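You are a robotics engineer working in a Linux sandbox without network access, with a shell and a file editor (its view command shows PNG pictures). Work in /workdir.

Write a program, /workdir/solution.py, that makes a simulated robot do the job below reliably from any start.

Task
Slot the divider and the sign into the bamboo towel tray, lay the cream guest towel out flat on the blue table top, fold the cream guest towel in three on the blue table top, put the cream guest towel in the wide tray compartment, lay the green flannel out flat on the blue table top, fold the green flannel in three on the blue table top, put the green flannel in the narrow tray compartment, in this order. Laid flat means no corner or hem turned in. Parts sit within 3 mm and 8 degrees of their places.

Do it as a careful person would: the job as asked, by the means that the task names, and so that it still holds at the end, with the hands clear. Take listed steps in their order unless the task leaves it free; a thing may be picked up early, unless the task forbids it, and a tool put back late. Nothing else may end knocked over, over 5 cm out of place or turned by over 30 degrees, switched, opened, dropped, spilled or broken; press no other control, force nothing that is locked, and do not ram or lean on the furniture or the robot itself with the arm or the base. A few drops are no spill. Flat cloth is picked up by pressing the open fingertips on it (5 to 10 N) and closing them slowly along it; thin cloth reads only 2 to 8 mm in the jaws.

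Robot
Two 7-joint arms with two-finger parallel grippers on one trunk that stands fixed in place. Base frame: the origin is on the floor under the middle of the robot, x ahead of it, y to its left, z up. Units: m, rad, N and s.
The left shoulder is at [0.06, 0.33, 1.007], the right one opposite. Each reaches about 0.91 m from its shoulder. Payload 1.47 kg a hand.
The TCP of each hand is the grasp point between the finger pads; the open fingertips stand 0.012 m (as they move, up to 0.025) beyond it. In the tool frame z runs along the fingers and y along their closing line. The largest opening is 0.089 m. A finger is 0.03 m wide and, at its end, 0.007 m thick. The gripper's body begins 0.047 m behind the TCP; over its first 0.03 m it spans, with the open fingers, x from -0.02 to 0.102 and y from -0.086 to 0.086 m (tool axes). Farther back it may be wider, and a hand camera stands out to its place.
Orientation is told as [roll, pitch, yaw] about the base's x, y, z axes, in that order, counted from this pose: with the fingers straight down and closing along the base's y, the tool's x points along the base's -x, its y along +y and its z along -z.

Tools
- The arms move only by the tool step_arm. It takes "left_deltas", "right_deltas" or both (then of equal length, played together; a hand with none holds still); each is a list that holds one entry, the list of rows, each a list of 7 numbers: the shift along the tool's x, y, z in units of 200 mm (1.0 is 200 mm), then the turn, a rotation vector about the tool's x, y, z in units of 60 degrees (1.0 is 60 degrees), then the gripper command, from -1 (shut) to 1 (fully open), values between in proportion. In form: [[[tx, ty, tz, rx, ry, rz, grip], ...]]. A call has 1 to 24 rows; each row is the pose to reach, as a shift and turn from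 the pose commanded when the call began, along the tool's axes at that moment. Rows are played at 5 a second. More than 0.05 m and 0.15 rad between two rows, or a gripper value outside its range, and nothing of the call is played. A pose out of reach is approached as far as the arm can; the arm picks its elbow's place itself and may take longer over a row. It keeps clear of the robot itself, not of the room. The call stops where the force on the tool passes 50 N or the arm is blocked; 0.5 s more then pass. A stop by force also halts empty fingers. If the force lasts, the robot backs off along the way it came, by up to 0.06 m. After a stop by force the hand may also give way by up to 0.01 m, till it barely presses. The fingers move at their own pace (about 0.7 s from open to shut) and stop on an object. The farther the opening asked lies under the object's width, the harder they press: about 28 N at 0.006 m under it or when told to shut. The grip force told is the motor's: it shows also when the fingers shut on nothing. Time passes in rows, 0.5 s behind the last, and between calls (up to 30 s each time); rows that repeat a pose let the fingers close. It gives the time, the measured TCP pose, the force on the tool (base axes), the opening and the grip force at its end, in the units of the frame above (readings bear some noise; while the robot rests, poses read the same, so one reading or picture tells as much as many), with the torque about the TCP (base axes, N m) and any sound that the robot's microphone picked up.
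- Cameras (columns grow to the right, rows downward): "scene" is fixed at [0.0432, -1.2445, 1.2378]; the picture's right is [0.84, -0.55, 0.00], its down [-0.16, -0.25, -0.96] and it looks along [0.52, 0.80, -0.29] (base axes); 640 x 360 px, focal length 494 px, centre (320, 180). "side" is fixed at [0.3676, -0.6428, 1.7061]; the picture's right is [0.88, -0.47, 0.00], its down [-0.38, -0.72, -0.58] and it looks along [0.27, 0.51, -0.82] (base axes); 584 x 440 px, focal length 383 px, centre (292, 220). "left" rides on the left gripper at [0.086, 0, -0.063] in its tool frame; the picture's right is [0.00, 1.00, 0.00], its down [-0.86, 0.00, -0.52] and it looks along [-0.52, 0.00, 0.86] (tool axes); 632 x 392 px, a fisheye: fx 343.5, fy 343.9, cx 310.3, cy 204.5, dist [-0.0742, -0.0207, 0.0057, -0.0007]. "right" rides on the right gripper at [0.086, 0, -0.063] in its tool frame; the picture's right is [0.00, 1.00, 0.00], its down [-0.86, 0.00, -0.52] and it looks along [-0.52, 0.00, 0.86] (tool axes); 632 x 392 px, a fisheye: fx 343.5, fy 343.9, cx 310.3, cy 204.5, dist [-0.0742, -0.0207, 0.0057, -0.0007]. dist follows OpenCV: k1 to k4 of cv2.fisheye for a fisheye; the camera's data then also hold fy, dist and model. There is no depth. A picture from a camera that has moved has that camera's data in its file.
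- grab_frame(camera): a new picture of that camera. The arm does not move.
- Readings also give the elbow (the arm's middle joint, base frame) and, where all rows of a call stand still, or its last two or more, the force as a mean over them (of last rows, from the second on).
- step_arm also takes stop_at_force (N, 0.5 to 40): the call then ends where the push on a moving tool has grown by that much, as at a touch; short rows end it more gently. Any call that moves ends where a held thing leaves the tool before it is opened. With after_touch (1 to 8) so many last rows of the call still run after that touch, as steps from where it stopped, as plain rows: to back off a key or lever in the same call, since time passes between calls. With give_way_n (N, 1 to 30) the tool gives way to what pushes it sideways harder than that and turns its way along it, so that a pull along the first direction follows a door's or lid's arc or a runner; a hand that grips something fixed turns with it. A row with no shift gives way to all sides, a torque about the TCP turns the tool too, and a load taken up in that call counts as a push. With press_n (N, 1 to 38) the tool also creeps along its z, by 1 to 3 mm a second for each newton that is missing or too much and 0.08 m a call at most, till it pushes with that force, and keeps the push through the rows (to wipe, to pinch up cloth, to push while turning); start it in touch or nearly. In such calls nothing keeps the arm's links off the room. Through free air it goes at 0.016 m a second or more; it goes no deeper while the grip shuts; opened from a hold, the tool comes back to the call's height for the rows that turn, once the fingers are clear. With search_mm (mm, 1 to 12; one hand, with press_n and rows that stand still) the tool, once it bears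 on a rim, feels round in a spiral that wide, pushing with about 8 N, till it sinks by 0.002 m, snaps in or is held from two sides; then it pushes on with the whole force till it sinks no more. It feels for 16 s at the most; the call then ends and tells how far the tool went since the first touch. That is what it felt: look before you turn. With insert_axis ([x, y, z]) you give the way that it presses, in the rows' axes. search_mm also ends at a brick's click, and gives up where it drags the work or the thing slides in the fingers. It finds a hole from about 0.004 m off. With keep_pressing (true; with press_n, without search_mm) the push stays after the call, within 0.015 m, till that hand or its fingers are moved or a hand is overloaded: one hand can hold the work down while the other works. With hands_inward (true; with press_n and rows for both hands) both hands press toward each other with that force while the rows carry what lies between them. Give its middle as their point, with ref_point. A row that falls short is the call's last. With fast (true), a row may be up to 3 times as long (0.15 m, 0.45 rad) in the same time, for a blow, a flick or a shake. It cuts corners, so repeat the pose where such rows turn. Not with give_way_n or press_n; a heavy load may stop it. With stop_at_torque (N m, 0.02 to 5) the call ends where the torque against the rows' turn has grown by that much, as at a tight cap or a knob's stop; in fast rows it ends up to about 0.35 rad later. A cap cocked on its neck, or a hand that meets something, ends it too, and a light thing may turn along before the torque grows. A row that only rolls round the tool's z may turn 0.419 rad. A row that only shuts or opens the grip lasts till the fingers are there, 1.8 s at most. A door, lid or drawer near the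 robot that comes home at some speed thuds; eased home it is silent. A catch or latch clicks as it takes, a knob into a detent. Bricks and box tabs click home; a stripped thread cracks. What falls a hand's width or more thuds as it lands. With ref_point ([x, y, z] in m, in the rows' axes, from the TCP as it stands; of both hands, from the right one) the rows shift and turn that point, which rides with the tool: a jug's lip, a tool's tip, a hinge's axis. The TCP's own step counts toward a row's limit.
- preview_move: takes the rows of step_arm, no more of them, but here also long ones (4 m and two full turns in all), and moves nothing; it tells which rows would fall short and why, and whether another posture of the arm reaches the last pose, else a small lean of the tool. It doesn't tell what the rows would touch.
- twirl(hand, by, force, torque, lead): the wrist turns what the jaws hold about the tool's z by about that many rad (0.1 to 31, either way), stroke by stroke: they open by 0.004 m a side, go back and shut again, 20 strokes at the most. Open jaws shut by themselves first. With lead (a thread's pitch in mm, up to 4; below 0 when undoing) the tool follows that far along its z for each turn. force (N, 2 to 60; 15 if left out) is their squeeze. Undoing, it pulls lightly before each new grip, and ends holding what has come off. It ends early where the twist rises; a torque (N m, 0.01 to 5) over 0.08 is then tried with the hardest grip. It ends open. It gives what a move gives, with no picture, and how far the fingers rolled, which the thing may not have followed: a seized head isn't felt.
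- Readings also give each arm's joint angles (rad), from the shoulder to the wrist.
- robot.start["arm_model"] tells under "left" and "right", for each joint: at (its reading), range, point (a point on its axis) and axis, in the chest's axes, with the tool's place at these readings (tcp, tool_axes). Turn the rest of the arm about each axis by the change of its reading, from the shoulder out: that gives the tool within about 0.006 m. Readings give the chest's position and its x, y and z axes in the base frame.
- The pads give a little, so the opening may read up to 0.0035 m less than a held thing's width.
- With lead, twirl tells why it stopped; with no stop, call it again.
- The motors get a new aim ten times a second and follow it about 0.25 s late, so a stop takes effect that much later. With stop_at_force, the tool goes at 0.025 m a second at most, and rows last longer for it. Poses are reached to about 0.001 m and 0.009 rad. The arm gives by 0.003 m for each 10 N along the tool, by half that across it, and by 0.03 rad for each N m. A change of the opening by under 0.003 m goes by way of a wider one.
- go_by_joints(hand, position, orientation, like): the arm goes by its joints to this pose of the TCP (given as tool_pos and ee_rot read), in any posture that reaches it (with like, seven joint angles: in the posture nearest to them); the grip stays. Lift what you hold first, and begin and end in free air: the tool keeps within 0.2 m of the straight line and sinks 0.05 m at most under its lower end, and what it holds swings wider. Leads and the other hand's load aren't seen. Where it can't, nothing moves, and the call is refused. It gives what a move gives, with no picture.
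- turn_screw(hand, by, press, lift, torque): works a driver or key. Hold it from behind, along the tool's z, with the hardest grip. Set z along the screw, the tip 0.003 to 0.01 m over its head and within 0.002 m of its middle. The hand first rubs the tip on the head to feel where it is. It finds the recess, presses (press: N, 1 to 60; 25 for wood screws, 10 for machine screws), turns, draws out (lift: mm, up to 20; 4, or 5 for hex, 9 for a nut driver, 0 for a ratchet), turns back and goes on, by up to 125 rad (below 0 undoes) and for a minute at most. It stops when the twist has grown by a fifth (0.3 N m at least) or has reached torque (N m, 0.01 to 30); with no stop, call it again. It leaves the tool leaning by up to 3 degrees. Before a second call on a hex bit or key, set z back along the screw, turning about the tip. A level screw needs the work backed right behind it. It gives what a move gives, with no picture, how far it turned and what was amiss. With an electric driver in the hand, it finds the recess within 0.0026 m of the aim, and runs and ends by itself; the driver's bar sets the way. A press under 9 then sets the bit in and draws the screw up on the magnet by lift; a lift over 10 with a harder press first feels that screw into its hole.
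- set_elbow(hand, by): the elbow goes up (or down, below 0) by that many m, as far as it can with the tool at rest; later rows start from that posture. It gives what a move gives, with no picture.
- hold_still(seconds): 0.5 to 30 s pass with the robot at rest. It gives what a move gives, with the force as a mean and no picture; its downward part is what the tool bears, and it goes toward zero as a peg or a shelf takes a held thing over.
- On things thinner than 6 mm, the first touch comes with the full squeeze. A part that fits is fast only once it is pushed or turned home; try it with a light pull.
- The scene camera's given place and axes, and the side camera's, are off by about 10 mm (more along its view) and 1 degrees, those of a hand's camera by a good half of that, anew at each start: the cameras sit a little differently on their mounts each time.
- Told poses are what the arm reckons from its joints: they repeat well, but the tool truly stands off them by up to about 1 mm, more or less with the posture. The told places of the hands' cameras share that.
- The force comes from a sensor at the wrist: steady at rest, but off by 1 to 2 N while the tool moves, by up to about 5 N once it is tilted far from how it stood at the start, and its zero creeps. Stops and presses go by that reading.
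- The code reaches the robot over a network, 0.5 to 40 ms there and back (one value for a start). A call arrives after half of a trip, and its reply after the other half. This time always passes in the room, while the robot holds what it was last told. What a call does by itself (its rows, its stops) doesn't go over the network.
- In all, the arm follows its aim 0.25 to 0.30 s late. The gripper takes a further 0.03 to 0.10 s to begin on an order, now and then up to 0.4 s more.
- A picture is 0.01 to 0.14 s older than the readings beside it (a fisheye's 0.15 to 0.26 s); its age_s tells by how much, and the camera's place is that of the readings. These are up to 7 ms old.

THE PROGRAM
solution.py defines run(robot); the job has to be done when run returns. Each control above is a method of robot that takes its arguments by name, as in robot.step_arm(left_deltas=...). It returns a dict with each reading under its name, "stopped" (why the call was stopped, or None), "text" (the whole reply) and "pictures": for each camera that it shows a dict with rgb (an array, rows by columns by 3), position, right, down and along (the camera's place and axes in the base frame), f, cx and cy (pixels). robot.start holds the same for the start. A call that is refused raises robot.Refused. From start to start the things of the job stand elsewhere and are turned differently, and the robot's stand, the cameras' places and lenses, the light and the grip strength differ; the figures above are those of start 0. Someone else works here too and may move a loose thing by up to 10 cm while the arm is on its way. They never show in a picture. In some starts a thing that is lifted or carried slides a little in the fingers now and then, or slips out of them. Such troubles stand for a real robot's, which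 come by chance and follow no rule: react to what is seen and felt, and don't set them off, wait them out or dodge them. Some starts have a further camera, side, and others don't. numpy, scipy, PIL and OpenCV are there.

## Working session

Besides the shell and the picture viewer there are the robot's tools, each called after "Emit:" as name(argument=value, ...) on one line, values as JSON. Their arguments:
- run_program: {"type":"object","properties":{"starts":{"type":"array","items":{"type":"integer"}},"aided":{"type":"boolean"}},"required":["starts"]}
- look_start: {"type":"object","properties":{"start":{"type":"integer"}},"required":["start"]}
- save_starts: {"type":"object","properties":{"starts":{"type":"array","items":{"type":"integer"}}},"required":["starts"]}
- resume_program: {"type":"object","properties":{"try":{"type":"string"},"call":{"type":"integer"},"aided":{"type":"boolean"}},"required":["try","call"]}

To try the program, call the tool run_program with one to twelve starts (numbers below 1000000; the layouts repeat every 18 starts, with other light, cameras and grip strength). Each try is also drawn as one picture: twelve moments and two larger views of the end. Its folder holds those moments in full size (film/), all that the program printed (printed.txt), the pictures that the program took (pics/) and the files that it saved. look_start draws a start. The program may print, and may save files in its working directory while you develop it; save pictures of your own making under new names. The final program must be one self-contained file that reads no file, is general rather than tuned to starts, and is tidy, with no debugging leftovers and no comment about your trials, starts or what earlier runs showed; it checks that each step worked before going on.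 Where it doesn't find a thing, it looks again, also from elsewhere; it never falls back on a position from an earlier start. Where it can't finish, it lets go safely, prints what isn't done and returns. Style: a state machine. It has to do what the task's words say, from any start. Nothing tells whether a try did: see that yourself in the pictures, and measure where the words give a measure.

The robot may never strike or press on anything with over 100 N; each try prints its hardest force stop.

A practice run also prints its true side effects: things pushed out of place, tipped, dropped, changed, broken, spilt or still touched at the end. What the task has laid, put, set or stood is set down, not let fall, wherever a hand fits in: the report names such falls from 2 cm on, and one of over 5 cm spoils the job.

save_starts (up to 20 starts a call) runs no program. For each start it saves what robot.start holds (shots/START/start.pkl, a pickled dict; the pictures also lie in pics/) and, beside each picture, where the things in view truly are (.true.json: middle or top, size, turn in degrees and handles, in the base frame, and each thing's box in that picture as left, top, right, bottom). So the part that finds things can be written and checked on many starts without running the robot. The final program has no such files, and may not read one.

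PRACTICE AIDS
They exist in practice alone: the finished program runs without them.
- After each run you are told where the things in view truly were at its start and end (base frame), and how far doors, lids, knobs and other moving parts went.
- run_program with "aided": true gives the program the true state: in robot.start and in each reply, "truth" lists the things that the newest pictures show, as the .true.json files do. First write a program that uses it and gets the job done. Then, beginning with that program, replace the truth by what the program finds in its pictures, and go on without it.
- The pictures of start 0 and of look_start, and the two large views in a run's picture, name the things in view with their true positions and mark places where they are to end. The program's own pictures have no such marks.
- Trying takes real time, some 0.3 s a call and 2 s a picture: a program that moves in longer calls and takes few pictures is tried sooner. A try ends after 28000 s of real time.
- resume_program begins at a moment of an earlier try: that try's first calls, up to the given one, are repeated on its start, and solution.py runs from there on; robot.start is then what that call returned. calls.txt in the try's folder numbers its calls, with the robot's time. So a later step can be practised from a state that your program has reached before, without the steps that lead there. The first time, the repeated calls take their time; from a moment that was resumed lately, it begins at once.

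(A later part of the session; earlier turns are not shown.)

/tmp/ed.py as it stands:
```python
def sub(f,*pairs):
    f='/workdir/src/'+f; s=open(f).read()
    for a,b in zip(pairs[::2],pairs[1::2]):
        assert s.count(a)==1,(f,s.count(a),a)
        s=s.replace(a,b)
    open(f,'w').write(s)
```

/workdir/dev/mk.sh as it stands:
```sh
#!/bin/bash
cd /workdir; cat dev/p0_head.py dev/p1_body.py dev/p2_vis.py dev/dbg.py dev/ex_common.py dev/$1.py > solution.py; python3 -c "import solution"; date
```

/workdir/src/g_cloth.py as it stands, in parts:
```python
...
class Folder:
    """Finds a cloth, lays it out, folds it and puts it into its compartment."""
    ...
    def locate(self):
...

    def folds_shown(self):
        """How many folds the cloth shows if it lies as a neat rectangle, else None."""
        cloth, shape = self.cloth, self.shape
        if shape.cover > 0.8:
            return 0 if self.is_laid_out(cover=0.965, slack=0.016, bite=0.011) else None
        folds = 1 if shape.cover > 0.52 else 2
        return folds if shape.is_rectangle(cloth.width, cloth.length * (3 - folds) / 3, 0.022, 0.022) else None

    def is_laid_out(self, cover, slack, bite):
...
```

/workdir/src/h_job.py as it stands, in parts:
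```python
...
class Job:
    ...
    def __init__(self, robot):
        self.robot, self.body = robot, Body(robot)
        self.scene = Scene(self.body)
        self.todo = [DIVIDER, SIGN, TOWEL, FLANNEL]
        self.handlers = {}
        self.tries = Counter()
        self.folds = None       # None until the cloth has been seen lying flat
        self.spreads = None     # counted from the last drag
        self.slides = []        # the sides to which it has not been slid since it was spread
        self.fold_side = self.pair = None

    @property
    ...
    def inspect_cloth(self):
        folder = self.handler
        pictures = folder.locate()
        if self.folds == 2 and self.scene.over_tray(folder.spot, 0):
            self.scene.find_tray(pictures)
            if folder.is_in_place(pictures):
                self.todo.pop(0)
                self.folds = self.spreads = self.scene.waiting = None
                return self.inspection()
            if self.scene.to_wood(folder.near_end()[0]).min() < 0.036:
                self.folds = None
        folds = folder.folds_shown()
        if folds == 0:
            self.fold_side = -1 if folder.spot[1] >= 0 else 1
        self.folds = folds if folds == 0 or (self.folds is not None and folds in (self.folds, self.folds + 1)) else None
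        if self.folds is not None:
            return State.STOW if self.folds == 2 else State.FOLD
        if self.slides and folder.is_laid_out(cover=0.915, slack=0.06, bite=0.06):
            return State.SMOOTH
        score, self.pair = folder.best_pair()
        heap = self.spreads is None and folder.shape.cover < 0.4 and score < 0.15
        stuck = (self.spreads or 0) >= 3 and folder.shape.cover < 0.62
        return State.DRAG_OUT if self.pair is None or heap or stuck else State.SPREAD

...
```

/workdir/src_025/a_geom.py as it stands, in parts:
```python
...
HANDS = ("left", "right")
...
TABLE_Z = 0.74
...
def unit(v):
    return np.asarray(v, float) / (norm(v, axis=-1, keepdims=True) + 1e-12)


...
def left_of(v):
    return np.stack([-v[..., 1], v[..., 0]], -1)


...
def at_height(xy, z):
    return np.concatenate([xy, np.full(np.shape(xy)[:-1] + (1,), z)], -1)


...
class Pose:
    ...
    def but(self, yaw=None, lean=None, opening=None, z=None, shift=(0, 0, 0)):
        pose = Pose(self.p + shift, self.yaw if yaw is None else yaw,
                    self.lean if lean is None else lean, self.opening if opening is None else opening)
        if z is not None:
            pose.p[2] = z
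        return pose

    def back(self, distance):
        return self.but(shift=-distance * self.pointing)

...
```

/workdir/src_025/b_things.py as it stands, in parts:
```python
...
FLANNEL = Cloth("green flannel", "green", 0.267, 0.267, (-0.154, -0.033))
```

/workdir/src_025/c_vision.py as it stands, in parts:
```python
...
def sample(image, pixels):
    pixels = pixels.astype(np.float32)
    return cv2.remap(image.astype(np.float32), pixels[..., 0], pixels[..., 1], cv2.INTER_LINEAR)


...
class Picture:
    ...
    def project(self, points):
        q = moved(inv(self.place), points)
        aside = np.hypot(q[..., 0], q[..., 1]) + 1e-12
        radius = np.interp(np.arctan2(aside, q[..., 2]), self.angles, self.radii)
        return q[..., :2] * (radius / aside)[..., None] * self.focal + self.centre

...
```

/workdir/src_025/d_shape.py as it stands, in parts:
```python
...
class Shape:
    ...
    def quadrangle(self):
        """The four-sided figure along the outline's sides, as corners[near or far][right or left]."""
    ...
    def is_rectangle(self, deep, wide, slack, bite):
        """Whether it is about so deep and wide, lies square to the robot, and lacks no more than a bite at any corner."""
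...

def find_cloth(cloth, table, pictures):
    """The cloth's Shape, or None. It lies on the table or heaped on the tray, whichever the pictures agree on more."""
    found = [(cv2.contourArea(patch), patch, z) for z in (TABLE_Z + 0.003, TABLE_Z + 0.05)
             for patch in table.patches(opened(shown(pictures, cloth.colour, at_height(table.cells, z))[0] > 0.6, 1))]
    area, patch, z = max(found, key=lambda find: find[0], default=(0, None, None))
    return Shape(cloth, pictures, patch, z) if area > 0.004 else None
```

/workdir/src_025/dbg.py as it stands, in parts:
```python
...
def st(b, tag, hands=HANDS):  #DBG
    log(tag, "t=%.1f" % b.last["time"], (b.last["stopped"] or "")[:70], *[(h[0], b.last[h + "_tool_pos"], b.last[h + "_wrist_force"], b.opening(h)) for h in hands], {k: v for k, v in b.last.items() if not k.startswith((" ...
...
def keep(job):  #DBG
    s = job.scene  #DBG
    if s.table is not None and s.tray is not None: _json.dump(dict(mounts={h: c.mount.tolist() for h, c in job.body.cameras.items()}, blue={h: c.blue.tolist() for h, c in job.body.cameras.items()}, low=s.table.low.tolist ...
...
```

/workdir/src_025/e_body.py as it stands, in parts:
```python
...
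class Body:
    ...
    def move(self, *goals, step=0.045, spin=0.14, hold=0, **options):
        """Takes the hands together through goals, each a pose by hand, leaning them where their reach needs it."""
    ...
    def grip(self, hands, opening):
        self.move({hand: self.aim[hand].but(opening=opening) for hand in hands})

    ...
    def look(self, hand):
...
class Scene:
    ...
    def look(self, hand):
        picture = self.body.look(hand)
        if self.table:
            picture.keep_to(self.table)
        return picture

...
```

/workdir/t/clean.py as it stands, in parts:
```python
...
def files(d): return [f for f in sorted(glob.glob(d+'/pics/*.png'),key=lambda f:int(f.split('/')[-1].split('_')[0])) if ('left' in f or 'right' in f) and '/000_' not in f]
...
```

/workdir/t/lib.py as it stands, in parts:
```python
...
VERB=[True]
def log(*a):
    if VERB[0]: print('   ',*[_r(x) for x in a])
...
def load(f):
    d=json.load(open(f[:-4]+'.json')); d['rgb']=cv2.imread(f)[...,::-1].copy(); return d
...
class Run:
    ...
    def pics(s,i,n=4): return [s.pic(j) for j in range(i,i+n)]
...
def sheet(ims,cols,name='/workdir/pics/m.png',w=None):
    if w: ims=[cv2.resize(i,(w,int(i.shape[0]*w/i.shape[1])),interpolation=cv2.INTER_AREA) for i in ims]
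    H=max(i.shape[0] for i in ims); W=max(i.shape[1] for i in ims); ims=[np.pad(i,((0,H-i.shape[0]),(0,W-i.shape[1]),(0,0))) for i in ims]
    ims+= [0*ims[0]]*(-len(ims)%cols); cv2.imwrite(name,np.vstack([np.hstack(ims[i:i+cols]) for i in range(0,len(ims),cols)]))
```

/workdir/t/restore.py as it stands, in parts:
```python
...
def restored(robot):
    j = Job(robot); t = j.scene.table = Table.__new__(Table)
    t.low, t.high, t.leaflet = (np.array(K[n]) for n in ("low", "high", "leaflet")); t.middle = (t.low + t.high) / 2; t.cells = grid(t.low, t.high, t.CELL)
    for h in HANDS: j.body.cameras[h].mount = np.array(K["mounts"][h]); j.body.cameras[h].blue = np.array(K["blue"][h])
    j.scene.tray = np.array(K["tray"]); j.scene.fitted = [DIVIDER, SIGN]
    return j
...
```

```bash
cd /workdir && cat src/e_body.py; cat t/lib.py; cat mk.sh final.sh; cat x/smooth.py; ls runs/025_start400; grep -n "" runs/025_start400/calls.txt | sed -n 1,10p
```

```text
# ---------------------------------------------------------------- moving

REST = {hand: Pose((0.45, 0.33 * side, 1.02), 3.0 * side) for hand, side in SIDE.items()}


class Body:
    """The two arms and their cameras."""
    ELBOW_OUT = [-1.67, 0.88, 2.09, 2.13, -0.73, 1.56, 0.5]

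    def __init__(self, robot):
        self.robot, self.last = robot, robot.start
        self.cameras = {hand: Camera() for hand in HANDS}
        self.aim = {hand: self.measured(hand, min(MAX_OPENING, self.opening(hand))) for hand in HANDS}

    def measured(self, hand, opening):
        matrix = frame(self.last[hand + "_tool_pos"])
        matrix[:3, :3] = attitude(*self.last[hand + "_ee_rot"])
        return Pose.of(matrix, mid_yaw(hand, matrix[:3, 3]) + SIDE[hand] * self.last[hand + "_joint angles"][6], opening)

    def opening(self, hand):
        return self.last[hand + "_opening"]

    def holds(self, hand):
        return self.aim[hand].opening == 0 and self.opening(hand) > 0.001

    def play(self, paths, **options):
        """Plays rows of poses. Tells whether a touch that was asked for ended them."""
        for first in range(0, len(next(iter(paths.values()))), 24):
            pieces = {hand: path[first:first + 24] for hand, path in paths.items()}
            rows = {hand + "_deltas": [[self.row(hand, pose) for pose in piece]] for hand, piece in pieces.items()}
            self.last = self.robot.step_arm(**rows, **options)
            stopped = self.last["stopped"]
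            led = stopped or "press_n" in options or any("out of reach" in key for key in self.last)
            if (stopped and "changed by as" not in stopped) or any("out of reach" in key for key in self.last): st(self, "!", paths); log("  q", [self.last[h + "_joint angles"] for h in paths], [(p[-1].p, p[-1].yaw, p[-1].lean) for p in pieces.values()])  #DBG
            for hand, piece in pieces.items():
                now = self.measured(hand, piece[-1].opening)
                self.aim[hand] = now if led else piece[-1]
            if stopped:
                if "stop_at_force" in options and "left the tool" not in stopped:
                    return True
                raise Setback(stopped)
            if "press_n" not in options and any(norm(self.aim[h].p - piece[-1].p) > 0.012 for h, piece in pieces.items()):
                raise ShortFall("a pose was out of reach")
        return False

    def row(self, hand, pose):
        change = inv(self.aim[hand].matrix) @ pose.matrix
        spin = Rotation.from_matrix(change[:3, :3]).as_rotvec()
        return np.r_[change[:3, 3] / 0.2, spin / (PI / 3), np.clip(2 * pose.opening / MAX_OPENING - 1, -1, 1)].tolist()

    def move(self, *goals, step=0.045, spin=0.14, hold=0, **options):
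        """Takes the hands together through goals, each a pose by hand, leaning them where their reach needs it."""
        now, paths = dict(self.aim), {hand: [] for hand in goals[0]}
        for goal in goals:
            goal = {hand: leaning(hand, pose) for hand, pose in goal.items()}
            count = max(max(norm(pose.p - now[hand].p) / step,
                            (abs(pose.yaw - now[hand].yaw) + norm(pose.lean - now[hand].lean)) / spin)
                        for hand, pose in goal.items())
            for hand, pose in goal.items():
                paths[hand] += [now[hand].toward(pose, s) for s in np.linspace(0, 1, int(count) + 2)[1:]]
            now.update(goal)
        if step > 0.05:
            options["fast"] = True
        return self.play({hand: path + path[-1:] * hold for hand, path in paths.items()}, **options)

    def hurry(self, *goals, hold=0):
        self.move(*goals, step=0.08, spin=0.33, hold=hold)

    def go(self, hand, *poses, **options):
        return self.move(*({hand: pose} for pose in poses), **options)

    def grip(self, hands, opening):
        self.move({hand: self.aim[hand].but(opening=opening) for hand in hands})

    def swing(self, hand, pose):
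        """Goes to a pose by the joints, into a posture that leaves room for the other arm."""
        angles = Rotation.from_matrix(pose.matrix[:3, :3] @ attitude(0, 0, 0)).as_euler("xyz")
        self.last = self.robot.go_by_joints(hand=hand, position=pose.p.tolist(), orientation=angles.tolist(), like=self.ELBOW_OUT)
        self.aim[hand] = self.measured(hand, self.aim[hand].opening)

    def take_posture(self, hands=HANDS):
        for hand in sorted(hands, key=lambda h: -SIDE[h] * self.aim[h].p[1]):
            self.swing(hand, REST[hand])

    def unwind(self, always=False):
        """Takes that posture again if an arm has wound itself far out of it."""
        joints = {hand: self.last[hand + "_joint angles"] for hand in HANDS}
        log("posture", *joints.values())  #DBG
        wound = [hand for hand, q in joints.items() if always or max(q[1], 0) * math.sin(q[2]) < 0.3 or np.abs(q[:5:2]).max() > 2.75]
        if wound:
            log("unwind", [self.last[h + "_joint angles"] for h in wound])  #DBG
            with suppress(ShortFall):
                self.hurry(REST)
            self.take_posture(wound)

    def let_go(self):
        """Sets down whatever the hands hold, opens them and lifts them clear."""
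        self.aim = {hand: self.measured(hand, self.aim[hand].opening) for hand in HANDS}
        holding = [hand for hand in HANDS if self.holds(hand)]
        try:
            if holding:
                self.move({h: self.aim[h].but(z=min(self.aim[h].p[2], TABLE_Z + 0.12)) for h in holding})
                self.move({h: self.aim[h].but(z=TABLE_Z + 0.035) for h in holding}, step=0.004, stop_at_force=4)
        except Setback as trouble:
            print("While setting down:", trouble)
        self.move({h: self.aim[h].but(opening=min(MAX_OPENING, self.opening(h) + 0.025)) for h in HANDS})
        self.move({h: self.aim[h].but(z=max(self.aim[h].p[2], TABLE_Z + 0.16)) for h in HANDS})

    def look(self, hand):
        reply = self.robot.grab_frame(camera=hand)
        TRUTH.update({t["name"]: t for t in reply.get("truth", [])}); SHOTS.append((hand, self.opening(hand)))  #DBG
        picture = Picture(reply["pictures"][hand], self.cameras[hand])
        log("drift", hand, self.measured(hand, 0).p - self.aim[hand].p, self.measured(hand, 0).yaw - self.aim[hand].yaw, self.measured(hand, 0).lean - self.aim[hand].lean, picture.told[:3, 3] - moved(self.measured(hand, 0).matrix, CAMERA_PLACE))  #DBG
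        self.aim[hand] = self.measured(hand, self.aim[hand].opening)
        picture.hide_fingers(self.aim[hand].matrix, self.opening(hand))
        return picture


def aside(hand, busy_y):
    """Where a hand waits while the other works as far over as busy_y."""
    return Pose((0.4, SIDE[hand] * np.clip(SIDE[hand] * busy_y + 0.38, 0.35, 0.75), 1.04), SIDE[hand] * PI)


class Scene:
    """What the robot knows of the table, and its ways of looking at it."""
    HAND_CORNERS = np.array([(0, 0, 0.025), (0.105, 0.03, -0.047), (0.105, -0.03, -0.047), (0, 0.075, -0.047), (0, -0.075, -0.047)])

    def __init__(self, body):
        self.body = body
        self.table = self.tray = None
        self.fitted = []
        self.waiting = None     # the shape of a cloth that waits at the table's left end

    def look(self, hand):
        picture = self.body.look(hand)
        if self.table:
            picture.keep_to(self.table)
        return picture

    def look_from(self, poses):
        with suppress(ShortFall):
            self.body.hurry(poses, hold=2)
        return [self.look(hand) for hand in poses]

    def look_around(self, spot, deep=0.11, wide=0.18, height=0.4):
        """Four pictures of a spot, two by each hand."""
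        pictures = []
        for x in (-deep, deep):
            offsets = {hand: vec(x, SIDE[hand] * wide) for hand in HANDS}
            pictures += self.look_from({
                hand: viewpoint(hand, at_height(spot + offset, TABLE_Z + height), at_height(spot + offset / 2, TABLE_Z))
                for hand, offset in offsets.items()})
        self.body.unwind()
        return pictures

    def look_all_over(self, variant=0):
        return self.look_around(self.table.middle - (0.1, 0), 0.18, 0.3 + 0.12 * variant, 0.52 - 0.07 * variant)

    def survey(self):
        def both(x, y, z, yaw, lean, middle=0.0):
            return self.look_from({hand: Pose((x, middle + side * y, z), side * yaw, (lean[0], side * lean[1]))
                                   for hand, side in SIDE.items()})

        self.table = None
        pictures = both(0.42, 0.33, 1.2, PI, (0.65, 0))
        rough = Table(pictures)
        x, middle = 0.31 + rough.low[0] / 2, 0.6 * rough.middle[1]
        pictures += both(x, 0.22, 1.05, 1.45 * PI, (0.45, 0.15), middle)
        pictures += both(x + 0.12, 0.22, 1.02, PI, (0.9, -0.1), middle)
        pictures += both(x, 0.2, 1.05, 0.55 * PI, (0.4, -0.6), middle)
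        pictures += both(x + 0.05, 0.25, 1.05, 0.5, (0, -0.2), middle)
        pictures += both(x, 0.3, 1.08, PI, (0.5, 0), middle)
        self.body.unwind()
        calibrate(pictures)
        table = Table(pictures)
        table.find_leaflet(pictures)
        for picture in pictures:
            picture.keep_to(table)
        self.table = table
        self.find_tray(pictures)
        return pictures

    def find_tray(self, pictures):
        for variant in range(3):
            tray = self.table.find_tray(pictures if variant == 0 else self.look_all_over(variant - 1))
            if tray is not None:
                self.tray = on_table(*tray[:2, 3], heading(tray[:2, 0]))
                return
        raise Setback("the tray is not in sight")

    def tray_in(self, picture):
        """The tray's place as one picture shows it, or None."""
        fits = (fit_tray([picture], self.tray, doubt) for doubt in (0.012, 0.04, 0.13))
        return next((fit for fit in fits if fit is not None), None)

    def hand_at_tray(self):
        return min(HANDS, key=lambda hand: norm(self.tray[:3, 3] - SHOULDER[hand]))

    def others(self, part):
        return {other: self.tray @ frame(other.seat) for other in self.fitted if other is not part}

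    def leaflet_front(self, y):
        """The x that things between these two y must stay before."""
        place = self.table.leaflet
        ends = moved(place, [(0, -0.22, 0), (0, 0.22, 0)])
        return np.interp(y, ends[:, 1], ends[:, 0]).min()

    def near_leaflet(self, pose):
        x, y, z = moved(inv(self.table.leaflet) @ pose.matrix, self.HAND_CORNERS).T
        return ((x > 0.3 * z - 0.012) & (abs(y) < 0.23)).any()

    def room(self):
        """The free stretch of the table along y, from the tray to its left."""
        tray_side = moved(self.tray, [(x, TRAY[0, 1, 1], 0) for x in TRAY[0, :, 0]])[:, 1].max()
        return tray_side + 0.035, (self.waiting.outline[:, 1].min() if self.waiting else self.table.high[1]) - 0.04

    def centred(self, width):
        """The y, as near to the robot's middle as there is room, for something so wide."""
        low, high = self.room()
        return max(low + width / 2, min(0, high - width / 2))

    def to_wood(self, xy):
        """How far a point is from the tray's end walls, and how far from its side walls and the divider."""
        local = moved(inv(self.tray), at_height(xy, TABLE_Z))[..., :2]
        outside = abs(local) - TRAY_HALF_INSIDE
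        across = abs(outside)
        if DIVIDER in self.fitted:
            across[..., 1] = np.minimum(across[..., 1], abs(local[..., 1] - DIVIDER.seat[1]))
        return np.maximum(across, outside[..., ::-1])

    def over_tray(self, xy, margin):
        return (abs(moved(inv(self.tray), at_height(xy, TABLE_Z))[..., :2]) < TRAY[:, 1, :2].max(0) + margin).all(-1)


import sys,time,pickle,json,glob,os; sys.path.insert(0,'/workdir/dev')
from mont import mont
for _f in sorted(glob.glob('/workdir/src/[a-z]_*.py')): exec(compile(open(_f).read(),_f,'exec'))
exec(open('/workdir/src/dbg.py').read())
VERB=[True]
def log(*a):
    if VERB[0]: print('   ',*[_r(x) for x in a])
np.set_printoptions(suppress=True,linewidth=200)
def load(f):
    d=json.load(open(f[:-4]+'.json')); d['rgb']=cv2.imread(f)[...,::-1].copy(); return d
def tr(s):
    T={}
    for f in glob.glob(f'/workdir/shots/{s}/pics/*.true.json'):
        for t in json.load(open(f))['things']: T[t['name']]=t
    return T
_a=math.atan2(.5165,.8563); MOUNT=frame(CAMERA_PLACE); MOUNT[:3,:3]=np.array([[0,1,0],[-math.cos(_a),0,-math.sin(_a)],[-math.sin(_a),0,math.cos(_a)]]).T
def pic(f,cams,opening=MAX_OPENING):
    p=Picture(load(f),cams[f[:-4].split('_')[-1]]); p.tool=p.told@inv(MOUNT); p.hide_fingers(p.tool,opening); p.name=f.split('/')[-1]; return p
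def overlay(p):
    im=p.rgb[...,::-1].copy()
    for c,col in (('table',(255,0,0)),('bamboo',(0,200,255)),('cream',(255,255,255)),('green',(0,255,0)),('dark',(0,0,255))):
        m=p.mask(c); im[m]=im[m]*0.5+np.array(col)*0.5
    for c in cv2.findContours(p.clear,cv2.RETR_LIST,1)[0]: cv2.drawContours(im,[c],0,(255,0,255),1)
    return im
def draw(im,p,boxes,place,col=(0,255,255),k=1):
    for b in boxes:
        C=np.array(list(itertools.product(*b.T)))
        for i,j in itertools.combinations(range(8),2):
            if (C[i]!=C[j]).sum()==1:
                uv=p.project(moved(place,np.linspace(C[i],C[j],12))); cv2.polylines(im,[(((uv+.5)*k-.5)*16).astype(np.int32)],False,col,1,cv2.LINE_AA,4)
class Run:
    def __init__(s,name):
        s.dir='/workdir/runs/'+name; k=s.k=json.load(open(s.dir+'/keep.json')); s.cams={h:Camera() for h in HANDS}
        for h in HANDS: s.cams[h].mount=np.array(k['mounts'][h]); s.cams[h].blue=np.array(k['blue'][h])
        t=s.table=Table.__new__(Table); t.low,t.high,t.leaflet=(np.array(k[n]) for n in ('low','high','leaflet')); t.middle=(t.low+t.high)/2; t.cells=grid(t.low,t.high,t.CELL)
        s.tray=np.array(k['tray']); s.files=[f for f in sorted(glob.glob(s.dir+'/pics/*.png')) if ('left' in f or 'right' in f) and '/000_' not in f]
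    def pic(s,i):
        sh=s.k['shots']; p=pic(s.files[i],s.cams,sh[i][1] if i<len(sh) else MAX_OPENING); p.keep_to(s.table); return p
    def pics(s,i,n=4): return [s.pic(j) for j in range(i,i+n)]
    def truth(s,i):
        T={}
        f=s.files[i][:-4]+'.true.json'
        return {t['name']:t for t in json.load(open(f))['things']} if os.path.exists(f) else None
def sheet(ims,cols,name='/workdir/pics/m.png',w=None):
    if w: ims=[cv2.resize(i,(w,int(i.shape[0]*w/i.shape[1])),interpolation=cv2.INTER_AREA) for i in ims]
    H=max(i.shape[0] for i in ims); W=max(i.shape[1] for i in ims); ims=[np.pad(i,((0,H-i.shape[0]),(0,W-i.shape[1]),(0,0))) for i in ims]
    ims+= [0*ims[0]]*(-len(ims)%cols); cv2.imwrite(name,np.vstack([np.hstack(ims[i:i+cols]) for i in range(0,len(ims),cols)]))
#!/bin/bash
# mk.sh [extra.py] : development build
cd /workdir; cat src/a_*.py src/dbg.py src/[b-z]_*.py $1 > solution.py; python3 -c "import solution"; date
#!/bin/bash
# clean build
cd /workdir; cat src/[a-h]_*.py | grep -v '#DBG' > solution.py; python3 -c "import solution"; wc -l solution.py; date
K = {'mounts': {'left': [[0.9998343067805671, 0.0175414869579181, -0.004863663221087127, -0.00041462110601140175], [-0.017567764661316078, 0.9998310177698952, -0.005413829515241094, 0.0035512060020148066], [0.004767874728595573, 0.0054983761712591945, 0.9999735172643582, 0.0011673842443666082], [0.0, 0.0, 0.0, 1.0]], 'right': [[0.9999361178116284, 0.010705143773742452, -0.003627697974319113, 0.0010156714555182335], [-0.010695031383014714, 0.9999388986559027, 0.0027955783903881523, -0.0035076252378889055], [0.0036574033856967623, -0.0027566014590393846, 0.9999895122194384, -0.002844162628096273], [0.0, 0.0, 0.0, 1.0]]}, 'blue': {'left': [-0.07135581970214844, 0.026292800903320312, 4.959661960601807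], 'right': [-0.07975482940673828, 0.022140026092529297, 4.867099285125732]}, 'low': [0.3600000000000002, -0.7500000000000138], 'high': [1.080000000000001, 0.7499999999999543], 'leaflet': [[0.9928086358538663, -0.11971220728891974, 0.0, 0.8250000000000006], [0.11971220728891974, 0.9928086358538663, 0.0, 0.03499999999998693], [0.0, 0.0, 1.0, 0.74], [0.0, 0.0, 0.0, 1.0]], 'tray': [[0.9999990303826942, 0.0013925637046259993, 0.0, 0.6124885813640961], [-0.0013925637046259993, 0.9999990303826942, 0.0, -0.3761681961439088], [0.0, 0.0, 1.0, 0.74], [0.0, 0.0, 0.0, 1.0]]}

def restored(robot):
    j = Job(robot); t = j.scene.table = Table.__new__(Table)
    t.low, t.high, t.leaflet = (np.array(K[n]) for n in ("low", "high", "leaflet")); t.middle = (t.low + t.high) / 2; t.cells = grid(t.low, t.high, t.CELL)
    for h in HANDS: j.body.cameras[h].mount = np.array(K["mounts"][h]); j.body.cameras[h].blue = np.array(K["blue"][h])
    j.scene.tray = np.array(K["tray"]); j.scene.fitted = [DIVIDER, SIGN]
    return j

def run(robot):
    j = restored(robot); pics = j.scene.look_all_over()
    j.scene.waiting = find_cloth(FLANNEL, j.scene.table, pics); f = Folder(j.scene, TOWEL, pics); room = j.scene.room
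    f.locate(); f.folds_shown()
    b = j.body; c = f.shape.quadrangle()[1, 0]
    j.scene.look_from({"right": Pose((c[0] - 0.03, c[1] - 0.1, 0.88), -PI / 2 + 0.3, (0, 0.2)), "left": aside("left", 0)})
    j.scene.look_from({"right": Pose((c[0] - 0.01, c[1] - 0.05, 0.84), -1.4 * PI, (0, 0.3)), "left": aside("left", 0)})
    for _ in range(2):
        j.scene.room = lambda: (room()[0], f.shape.outline[:, 1].max() + 0.07)
        f.slide(1); f.locate(); log("folds", f.folds_shown())
calls.txt
film
film.png
keep.json
o01.jpg
o02.jpg
o03.jpg
o04.jpg
o05.jpg
o06.jpg
o07.jpg
o08.jpg
o09.jpg
o10.jpg
o11.jpg
o12.jpg
o13.jpg
o14.jpg
o15.jpg
o16.jpg
o17.jpg
o18.jpg
o19.jpg
pics
printed.txt
solution.py
1:1 4.4 s go_by_joints
2:2 8.7 s go_by_joints
3:3 10.2 s step_arm
4:4 10.2 s grab_frame
5:5 10.3 s grab_frame
6:6 12.5 s step_arm
7:7 12.6 s grab_frame
8:8 12.6 s grab_frame
9:9 14.8 s step_arm
10:10 14.8 s grab_frame
```

```bash
cd /workdir && python3 - <<'E'
import json
for name,ns in (('025_start400',(15,16,17)),('025_start407',(22,23,24)),('024_start214',(9,10,11,27,28,29)),('022_start202',(14,15,16))):
    k=json.load(open(f'runs/{name}/keep.json'))
    calls=[l.split() for l in open(f'runs/{name}/calls.txt')]
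    g=[c for c in calls if c[-1]=='grab_frame']
    for n in ns:
        o=k['obs'][n-1]; print(name,n,o['name'],o.get('cover'),o['shot'],g[o['shot']-1])
E
python3 - <<'E'
import pickle,numpy as np
from scipy import ndimage
R=pickle.load(open('/workdir/t/crease.pkl','rb'))
out=[]
for r in R:
    L=ndimage.uniform_filter1d(r['light'],9,axis=1)[:,6:-6]
    dip=ndimage.grey_closing(L,size=(1,1,15))-L
    ln=0.418 if r['cloth']=='cream' else 0.267
    hi=int(1000*(ln/3-0.028))+10
    s=np.percentile(dip[:,:,22:hi].max(2).mean(0),85)
    out.append((s,r['name'],r['n'],r['cloth'],r['folds'],r['side'],np.round(r['width'],3)))
out.sort(key=lambda x:-x[0])
for o in out[:12]: print(o)
from collections import Counter
print(Counter((o[3],o[4]) for o in out))
E
```

```text
025_start400 15 green 1.000381831301034 103 ['298', '470.2', 's', 'grab_frame']
025_start400 16 green 0.6485924295361419 107 ['310', '487.8', 's', 'grab_frame']
025_start400 17 green 0.31059582325084656 111 ['322', '503.6', 's', 'grab_frame']
025_start407 22 green 1.0065186752987196 122 ['389', '645.4', 's', 'grab_frame']
025_start407 23 green 0.7092261518269531 126 ['401', '662.2', 's', 'grab_frame']
025_start407 24 green 0.3561810749825182 130 ['413', '680.5', 's', 'grab_frame']
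024_start214 9 cream None 77 ['220', '356.6', 's', 'grab_frame']
024_start214 10 cream None 81 ['234', '380.0', 's', 'grab_frame']
024_start214 11 cream None 85 ['246', '398.0', 's', 'grab_frame']
024_start214 27 green None 157 ['501', '824.7', 's', 'grab_frame']
024_start214 28 green None 161 ['513', '842.3', 's', 'grab_frame']
024_start214 29 green None 165 ['525', '858.3', 's', 'grab_frame']
022_start202 14 green None 101 ['291', '448.2', 's', 'grab_frame']
022_start202 15 green None 105 ['305', '472.1', 's', 'grab_frame']
022_start202 16 green None 109 ['317', '489.4', 's', 'grab_frame']
(np.float32(0.38385338), '025_start400', 16, 'green', 1, -1, array([0.172, 0.173]))
(np.float32(0.2852624), '024_start214', 29, 'green', 2, -1, array([0.084, 0.079]))
(np.float32(0.28212366), '024_start214', 11, 'cream', 2, 1, array([0.109, 0.128]))
(np.float32(0.25201154), '021_start114', 7, 'cream', 1, 1, array([0.269, 0.267]))
(np.float32(0.21767148), '025_start407', 24, 'green', 2, 1, array([0.091, 0.096]))
(np.float32(0.19540378), '021_start129', 9, 'cream', 2, 1, array([0.124, 0.13 ]))
(np.float32(0.15482655), '022_start202', 16, 'green', 2, 1, array([0.089, 0.094]))
(np.float32(0.104144305), '019_start103', 16, 'cream', 1, -1, array([0.285, 0.276]))
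(np.float32(0.031106895), '021_start116', 14, 'green', 1, 1, array([0.179, 0.176]))
(np.float32(0.023806613), '025_start408', 15, 'green', 1, 1, array([0.172, 0.174]))
(np.float32(0.022786673), '024_start215', 7, 'cream', 1, 1, array([0.287, 0.284]))
(np.float32(0.022705313), '019_start111', 16, 'green', 1, -1, array([0.177, 0.177]))
Counter({('cream', 1): 68, ('green', 1): 64, ('green', 2): 64, ('cream', 2): 64})
```

```bash
cd /workdir && sed -n 296,312p runs/025_start400/calls.txt; ls runs/025_start400/pics | head -8; python3 - <<'E'
exec(open('/workdir/t/lib.py').read())
r=Run('025_start400')
ims=[cv2.imread(r.files[i]) for i in range(103,107)]
sheet(ims+[cv2.imread(r.dir+'/o15.jpg'),cv2.imread(r.dir+'/o16.jpg')],2)
E
```

```text
296 470.2 s step_arm
297 470.2 s grab_frame
298 470.2 s grab_frame
299 473.1 s step_arm
300 474.7 s step_arm
301 477.3 s step_arm
302 480.6 s step_arm
303 481.8 s step_arm
304 483.1 s step_arm
305 486.1 s step_arm
306 486.1 s grab_frame
307 486.2 s grab_frame
308 487.7 s step_arm
309 487.7 s grab_frame
310 487.8 s grab_frame
311 490.0 s step_arm
312 491.6 s step_arm
000_left.json
000_left.png
000_right.json
000_right.png
000_scene.json
000_scene.png
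000_side.json
000_side.png
```

View /workdir/pics/m.png

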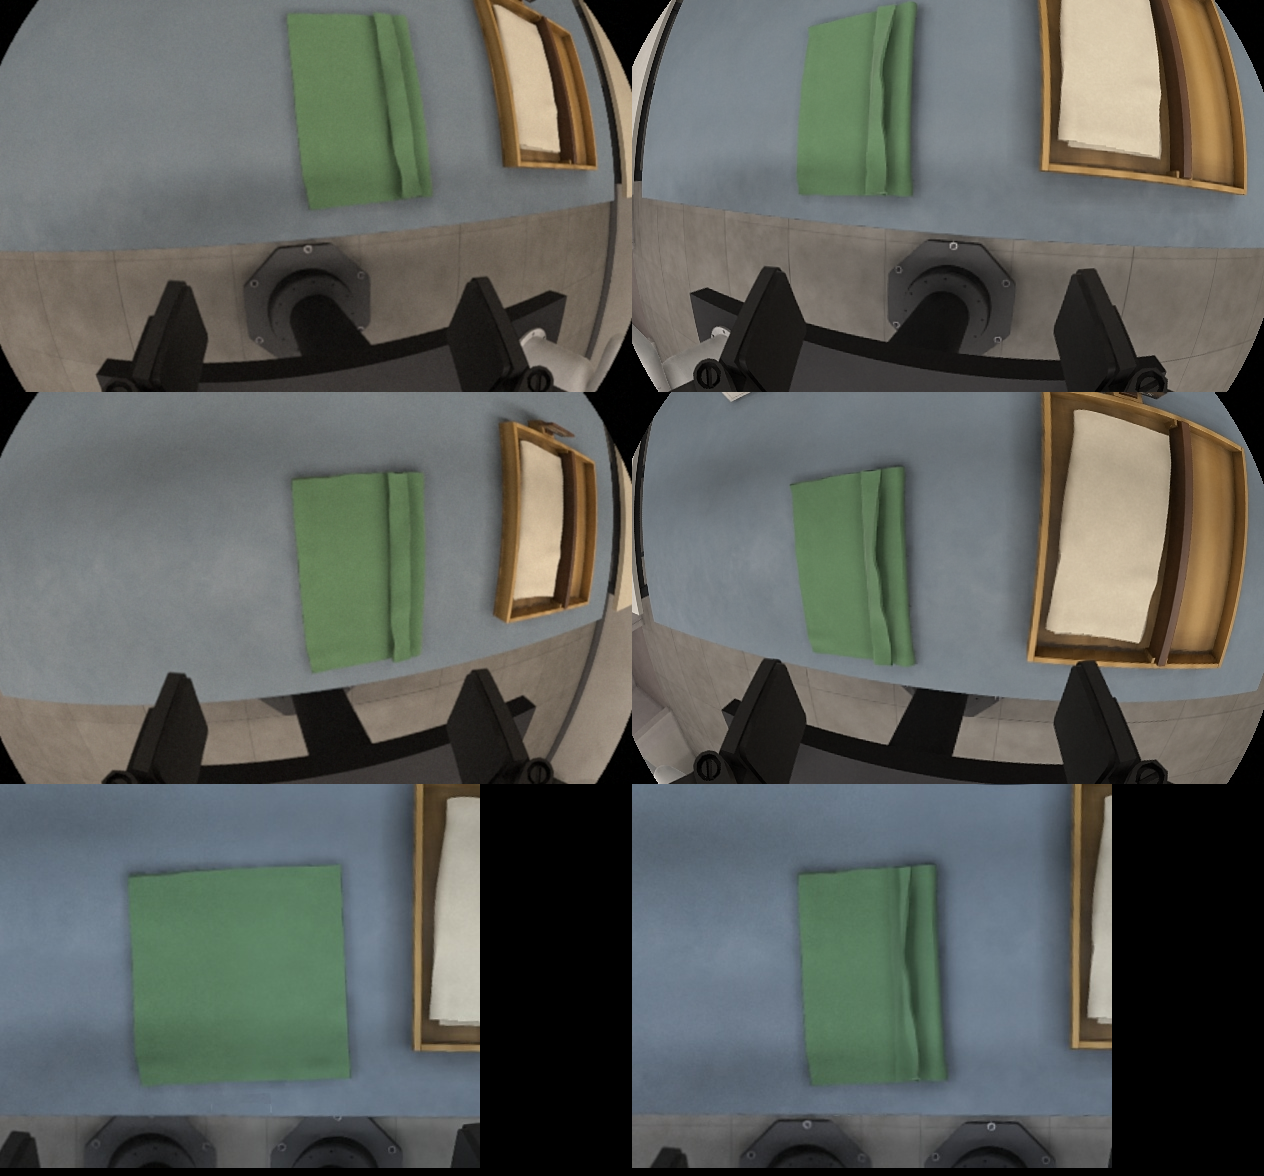

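```bash
cd /workdir && cat t/ed.py; python3 - <<'E'
exec(open('/workdir/t/ed.py').read())
sub('d_shape.py','''

def find_cloth(cloth, table, pictures):''','''
    def is_creased(self, side, folds):
        """Whether a shadow runs along the flap that was laid over from this side, as under a hem that has turned back."""
        near, far = self.quadrangle()[:, (side + 1) // 2]
        steps = np.arange(-0.01, self.cloth.length / 3, 0.001)
        across = np.linspace(near, far, 130)[:, None] - side * left_of(unit(far - near)) * steps[:, None]
        points = at_height(across, TABLE_Z + 0.006 * (1 + folds))
        light = ndimage.uniform_filter1d([sample(picture.tone[2], picture.project(points)) for picture in self.pictures], 9, axis=1)
        shade = (ndimage.grey_closing(light, size=(1, 1, 15)) - light)[:, 6:-6, (steps > 0.012) & (steps < steps[-1] - 0.028)]
        log("crease", np.percentile(shade.max(2).mean(0), 85))  #DBG
        return np.percentile(shade.max(2).mean(0), 85) > 0.06


def find_cloth(cloth, table, pictures):''')
sub('g_cloth.py','''    def folds_shown(self):
        """How many folds the cloth shows if it lies as a neat rectangle, else None."""''','''    def folds_shown(self, first_side):
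        """How many folds the cloth shows if it lies as a neat, smooth rectangle, else None."""''',
'''        return folds if shape.is_rectangle(cloth.width, cloth.length * (3 - folds) / 3, 0.022, 0.022) else None
''','''        neat = shape.is_rectangle(cloth.width, cloth.length * (3 - folds) / 3, 0.022, 0.022)
        return folds if neat and not shape.is_creased(first_side if folds == 1 else -first_side, folds) else None
''')
sub('h_job.py','folds = folder.folds_shown()','folds = folder.folds_shown(self.fold_side)',
'''        self.fold_side = self.pair = None
''','''        self.fold_side = 1      # the side from which the first fold is laid
        self.pair = None
''')
E
python3 t/restore.py 025_start400 > x/head400.py
python3 - <<'E' >> /workdir/x/head400.py
exec(open('/workdir/t/lib.py').read())
VERB[0]=False
r=Run('025_start400'); s=find_cloth(FLANNEL,r.table,r.pics(99))
print('Q = np.array(',s.quadrangle().tolist(),')')
E
cat > x/rel0.py <<'E'

def run(robot):
    j = restored(robot); b = j.body
    for h in HANDS: b.aim[h].opening = 0
    f = Folder.__new__(Folder); f.scene, f.body, f.cloth, f.spot, f.misses = j.scene, b, FLANNEL, Q.mean((0, 1)) + (0, .045), []
    near, far = Q[:, 0]; inward = left_of(unit(far - near))
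    def shots():
        for h in HANDS: b.look(h)
    shots()
    b.grip(HANDS, 0.03); shots()
    for _ in range(3):
        b.move({h: b.aim[h].but(shift=(*(0.02 / 3 * inward), 0.035 / 3)) for h in HANDS}); shots()
    b.move({h: b.aim[h].but(shift=(0, 0, 0.065)) for h in HANDS}); shots()
    f.locate(); log(f.folds_shown(-1))
E
cat x/head400.py x/rel0.py > x/tmp.py; ./mk.sh x/tmp.py
```

```text
def sub(f,*pairs):
    f='/workdir/src/'+f; s=open(f).read()
    for a,b in zip(pairs[::2],pairs[1::2]):
        assert s.count(a)==1,(f,s.count(a),a)
        s=s.replace(a,b)
    open(f,'w').write(s)
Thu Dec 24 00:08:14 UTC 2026
```

Emit:
resume_program(try="025_start400", call=302, aided=true)

```text
start 400: the program ran to its end; ended at 492 s after 23 calls; force stops 0; side effects: none; picture: runs/026_start400/film.png
truly, at the start (base frame, m): dark divider middle [0.664, 0.041, 0.762], turned -34.0 degrees; towel sign middle [0.774, 0.266, 0.78], turned -98.0 degrees; cream guest towel middle [0.758, 0.444, 0.764], its own corners [[0.755, 0.529, 0.743], [0.694, 0.444, 0.743], [0.72, 0.303, 0.743], [0.751, 0.519, 0.801]], 23% lying open; blue table top top [0.72, 0.0, 0.74], turned -90.0 degrees; wide tray compartment top [0.615, -0.308, 0.746], turned -90.0 degrees; green flannel middle [0.528, 0.38, 0.762], its own corners [[0.571, 0.373, 0.744], [0.543, 0.286, 0.744], [0.474, 0.288, 0.747], [0.6, 0.448, 0.751]], 28% lying open; narrow tray compartment top [0.615, -0.469, 0.746], turned -90.0 degrees; bamboo towel tray middle [0.629, -0.375, 0.76], turned -90.0 degrees
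truly, at the end (base frame, m): dark divider middle [0.61, -0.401, 0.768], turned -91.0 degrees; towel sign middle [0.792, -0.321, 0.786], turned -91.0 degrees; cream guest towel middle [0.609, -0.31, 0.755], its own corners [[0.749, -0.388, 0.757], [0.474, -0.364, 0.768], [0.475, -0.244, 0.757], [0.752, -0.265, 0.754]], 34% lying open; blue table top top [0.72, 0.0, 0.74], turned -90.0 degrees; wide tray compartment top [0.611, -0.308, 0.746], turned -90.0 degrees; green flannel middle [0.535, 0.018, 0.747], its own corners [[0.397, 0.112, 0.745], [0.409, -0.032, 0.767], [0.671, -0.018, 0.756], [0.661, 0.13, 0.751]], 66% lying open; narrow tray compartment top [0.61, -0.469, 0.746], turned -90.0 degrees; bamboo towel tray middle [0.624, -0.375, 0.76], turned -90.0 degrees
```

```bash
cd /workdir; grep -v drift runs/026_start400/log.txt; python3 - <<'E'
exec(open('/workdir/t/lib.py').read())
F=[f for f in sorted(glob.glob('/workdir/runs/026_start400/pics/*.png')) if '/000_' not in f]
print(len(F),F[:3])
ims=[cv2.imread(f)[60:,130:500] for f in F[:12]]
sheet(ims[0::2]+ims[1::2],3)
E
```

```text
[  789] posture [-1.012, 1.201, 2.054, 1.759, -1.143, 1.628, 0.915] [-0.951, 0.609, 1.679, 1.724, -0.628, 1.196, 0.792]
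[  789] OBS 1 0.6535 [0.5346, 0.0361] [0.66, 0.771, [[0.397, 0.112, 0.745], [0.409, -0.032, 0.767], [0.671, -0.018, 0.756], [0.661, 0.13, 0.751]]]
[  789] rect [0.2714, 0.2661] [0.1724, 0.1743] 0.0462 [0.0005, 0.0055, 0.0014, 0.0032] 0.6535
[  789] crease 0.3324
[  789] None
16 ['/workdir/runs/026_start400/pics/345_left.png', '/workdir/runs/026_start400/pics/346_right.png', '/workdir/runs/026_start400/pics/348_left.png']
```

View /workdir/pics/m.png

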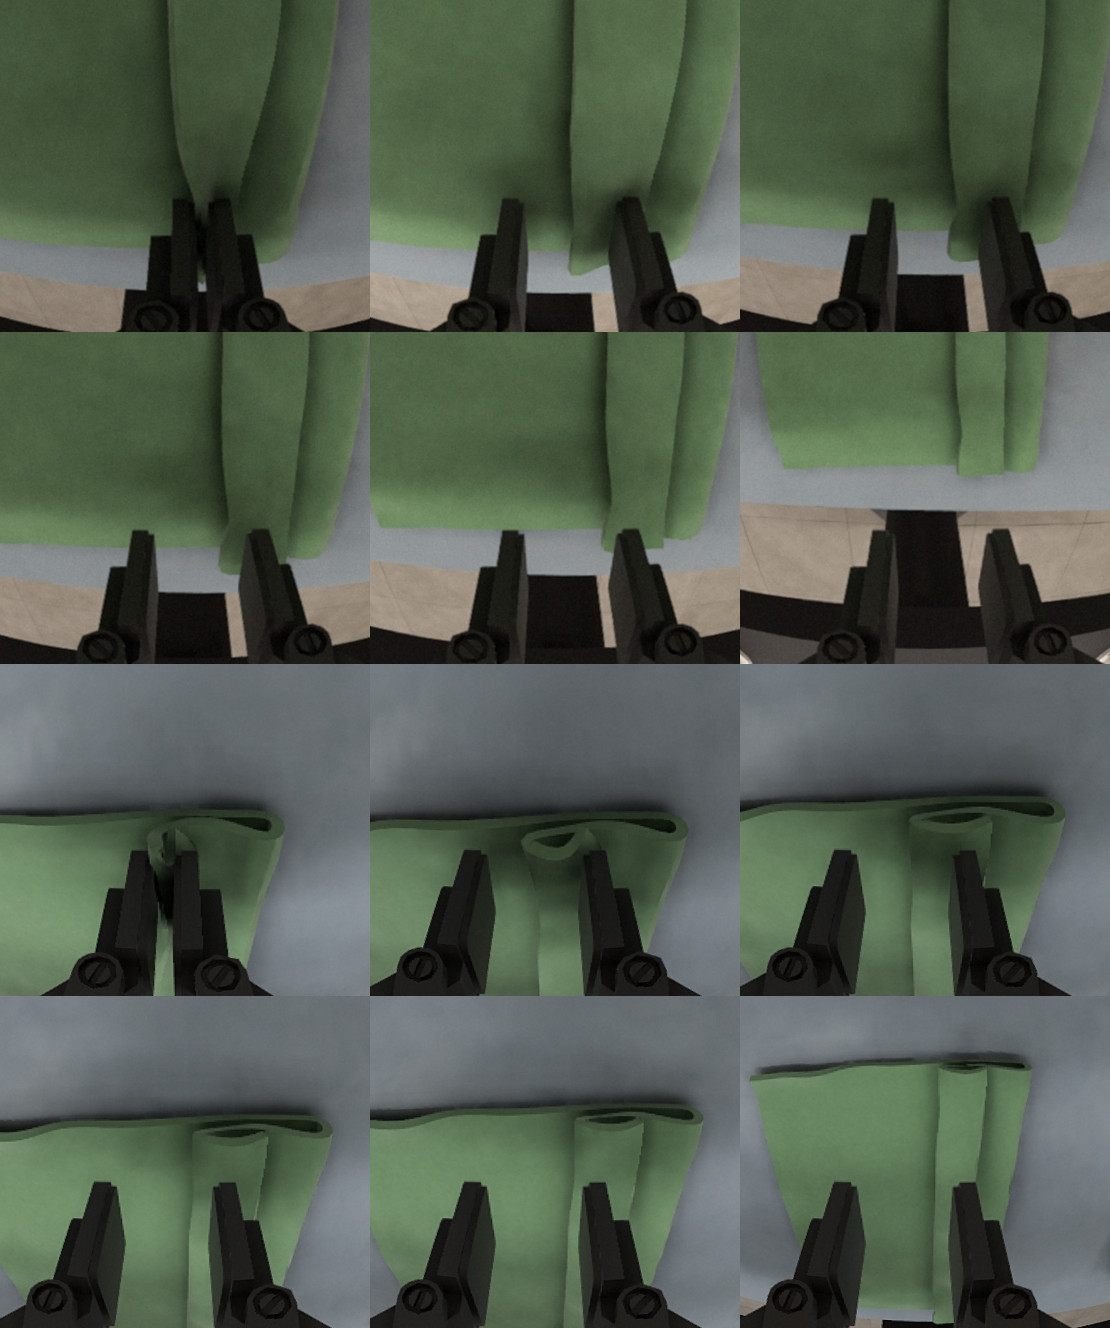

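```bash
cd /workdir && cat > x/rel0.py <<'E'

def run(robot):
    j = restored(robot); b = j.body
    for h in HANDS: b.aim[h].opening = 0
    f = Folder.__new__(Folder); f.scene, f.body, f.cloth, f.spot, f.misses = j.scene, b, FLANNEL, Q.mean((0, 1)) + (0, .045), []
    near, far = Q[:, 0]; inward = left_of(unit(far - near))
    def shots():
        for h in HANDS: b.look(h)
    st(b, "start")
    b.move({h: b.aim[h].but(opening=0.015, shift=(*(0.0075 * inward), 0)) for h in HANDS}); shots()
    b.move({h: b.aim[h].but(opening=0.03, shift=(*(0.0075 * inward), 0)) for h in HANDS}); shots()
    for _ in range(3):
        b.move({h: b.aim[h].but(shift=(*(0.012 * inward), 0)) for h in HANDS}); shots()
    b.move({h: b.aim[h].but(shift=(0, 0, 0.1)) for h in HANDS}); shots()
    f.locate(); log(f.folds_shown(-1))
E
cat x/head400.py x/rel0.py > x/tmp.py; ./mk.sh x/tmp.py
cat > t/rel.py <<'E'
exec(open('/workdir/t/lib.py').read())
d=sorted(glob.glob('/workdir/runs/*'))[-1]
os.system(f"grep -v 'drift\\|posture' {d}/log.txt")
F=[f for f in sorted(glob.glob(d+'/pics/*.png')) if '/000_' not in f and ('left' in f or 'right' in f)]
ims=[cv2.imread(f)[100:340,170:470] for f in F[:12]]
sheet(ims[0::2]+ims[1::2],3)
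E
```

```text
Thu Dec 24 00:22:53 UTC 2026
```

Emit:
resume_program(try="025_start400", call=302, aided=true)

```text
start 400: the program ran to its end; ended at 492 s after 24 calls; force stops 0; side effects: none; picture: runs/027_start400/film.png
truly, at the start (base frame, m): dark divider middle [0.664, 0.041, 0.762], turned -34.0 degrees; towel sign middle [0.774, 0.266, 0.78], turned -98.0 degrees; cream guest towel middle [0.758, 0.444, 0.764], its own corners [[0.755, 0.529, 0.743], [0.694, 0.444, 0.743], [0.72, 0.303, 0.743], [0.751, 0.519, 0.801]], 23% lying open; blue table top top [0.72, 0.0, 0.74], turned -90.0 degrees; wide tray compartment top [0.615, -0.308, 0.746], turned -90.0 degrees; green flannel middle [0.528, 0.38, 0.762], its own corners [[0.571, 0.373, 0.744], [0.543, 0.286, 0.744], [0.474, 0.288, 0.747], [0.6, 0.448, 0.751]], 28% lying open; narrow tray compartment top [0.615, -0.469, 0.746], turned -90.0 degrees; bamboo towel tray middle [0.629, -0.375, 0.76], turned -90.0 degrees
truly, at the end (base frame, m): dark divider middle [0.61, -0.401, 0.768], turned -91.0 degrees; towel sign middle [0.792, -0.321, 0.786], turned -91.0 degrees; cream guest towel middle [0.609, -0.31, 0.755], its own corners [[0.749, -0.388, 0.757], [0.474, -0.364, 0.768], [0.475, -0.244, 0.757], [0.752, -0.265, 0.754]], 34% lying open; blue table top top [0.72, 0.0, 0.74], turned -90.0 degrees; wide tray compartment top [0.611, -0.308, 0.746], turned -90.0 degrees; green flannel middle [0.533, 0.064, 0.747], its own corners [[0.397, 0.155, 0.745], [0.408, 0.019, 0.769], [0.668, 0.03, 0.756], [0.657, 0.176, 0.751]], 66% lying open; narrow tray compartment top [0.61, -0.469, 0.746], turned -90.0 degrees; bamboo towel tray middle [0.624, -0.375, 0.76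], turned -90.0 degrees
```

```bash
cd /workdir; python3 t/rel.py
```

```text
[    8] start t=480.6  ['l', [0.4252, -0.0058, 0.7791], [0.5, 0.2, 2.1], 0.0044] ['r', [0.6499, 0.0017, 0.7779], [0.2, 0.4, 0.9], 0.0064] {'arm_model': {'left': {'at': [-1.56923, 0.54699, 1.81741, 1.97885, -0.54367, 1.34617, -2.7201], 'range': [[-3.05433, 3.05433], [-2.02458, 2.05949], [-3.05433, 3.05433], [-0.05236, 3.15905], [-3.05433, 3.05433], [-1.65806, 3.10669], [-3.05433, 3.05433]], 'point': [[0.06, 0.33, 0.0], [0.06, 0.33, 0.0], [0.0602, 0.4824, 0.2503], [0.1111, 0.4714, 0.2569], [0.4457, 0.3652, 0.2454], [0.4457, 0.3652, 0.2454], [0.515, 0.3341, 0.1484]], 'axis': [[0.0, 0.0, -1.0], [-1.0, 0.0016, 0.0], [-0.0008, -0.5201, -0.8541], [0.2454, 0.8279, -0.5044], [-0.8895, 0.3992, 0.2224], [0.4094, 0.9123, 0.0], [-0.0002, 0.0001, 1.0]], 'slides': [False, False, False, False, False, False, False], 'tcp': [0.5151, 0.334, -0.0014], 'tool_axes': [[-1.0, 0.0003, -0.0002], [0.0003, 1.0, -0.0001], [0.0002, -0.0001, -1.0]]}, 'right': {'at': [0.26721, 0.0569, 0.24888, 1.72386, -0.01431, 1.36293, -2.62166], 'range': [[-3.05433, 3.05433], [-2.02458, 2.05949], [-3.05433, 3.05433], [-0.05236, 3.15905], [-3.05433, 3.05433], [-1.65806, 3.10669], [-3.05433, 3.05433]], 'point': [[0.06, -0.33, 0.0], [0.06, -0.33, 0.0], [0.0761, -0.3256, 0.2925], [0.1217, -0.2997, 0.2896], [0.4271, -0.1266, 0.2947], [0.4271, -0.1266, 0.2947], [0.4931, -0.0889, 0.1977]], 'axis': [[0.0, 0.0, 1.0], [-0.264, 0.9645, 0.0], [0.0548, 0.015, 0.9984], [-0.4931, 0.8698, 0.014], [0.8497, 0.4851, -0.2066], [-0.4957, 0.8685, 0.0], [-0.0002, -0.0001, -1.0]], 'slides': [False, False, False, False, False, False, False], 'tcp': [0.4931, -0.089, 0.0479], 'tool_axes': [[-1.0, 0.0012, 0.0002], [0.0012, 1.0, -0.0001], [-0.0002, -0.0001, -1.0]]}}}
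[   42] OBS 1 0.6476 [0.5329, 0.0813] [0.66, 0.774, [[0.397, 0.155, 0.745], [0.408, 0.019, 0.769], [0.668, 0.03, 0.756], [0.657, 0.176, 0.751]]]
[   42] rect [0.273, 0.2626] [0.1724, 0.1739] 0.0552 [0.0028, 0.0064, 0.0033, 0.0017] 0.6476
[   42] crease 0.3338
[   42] None
```

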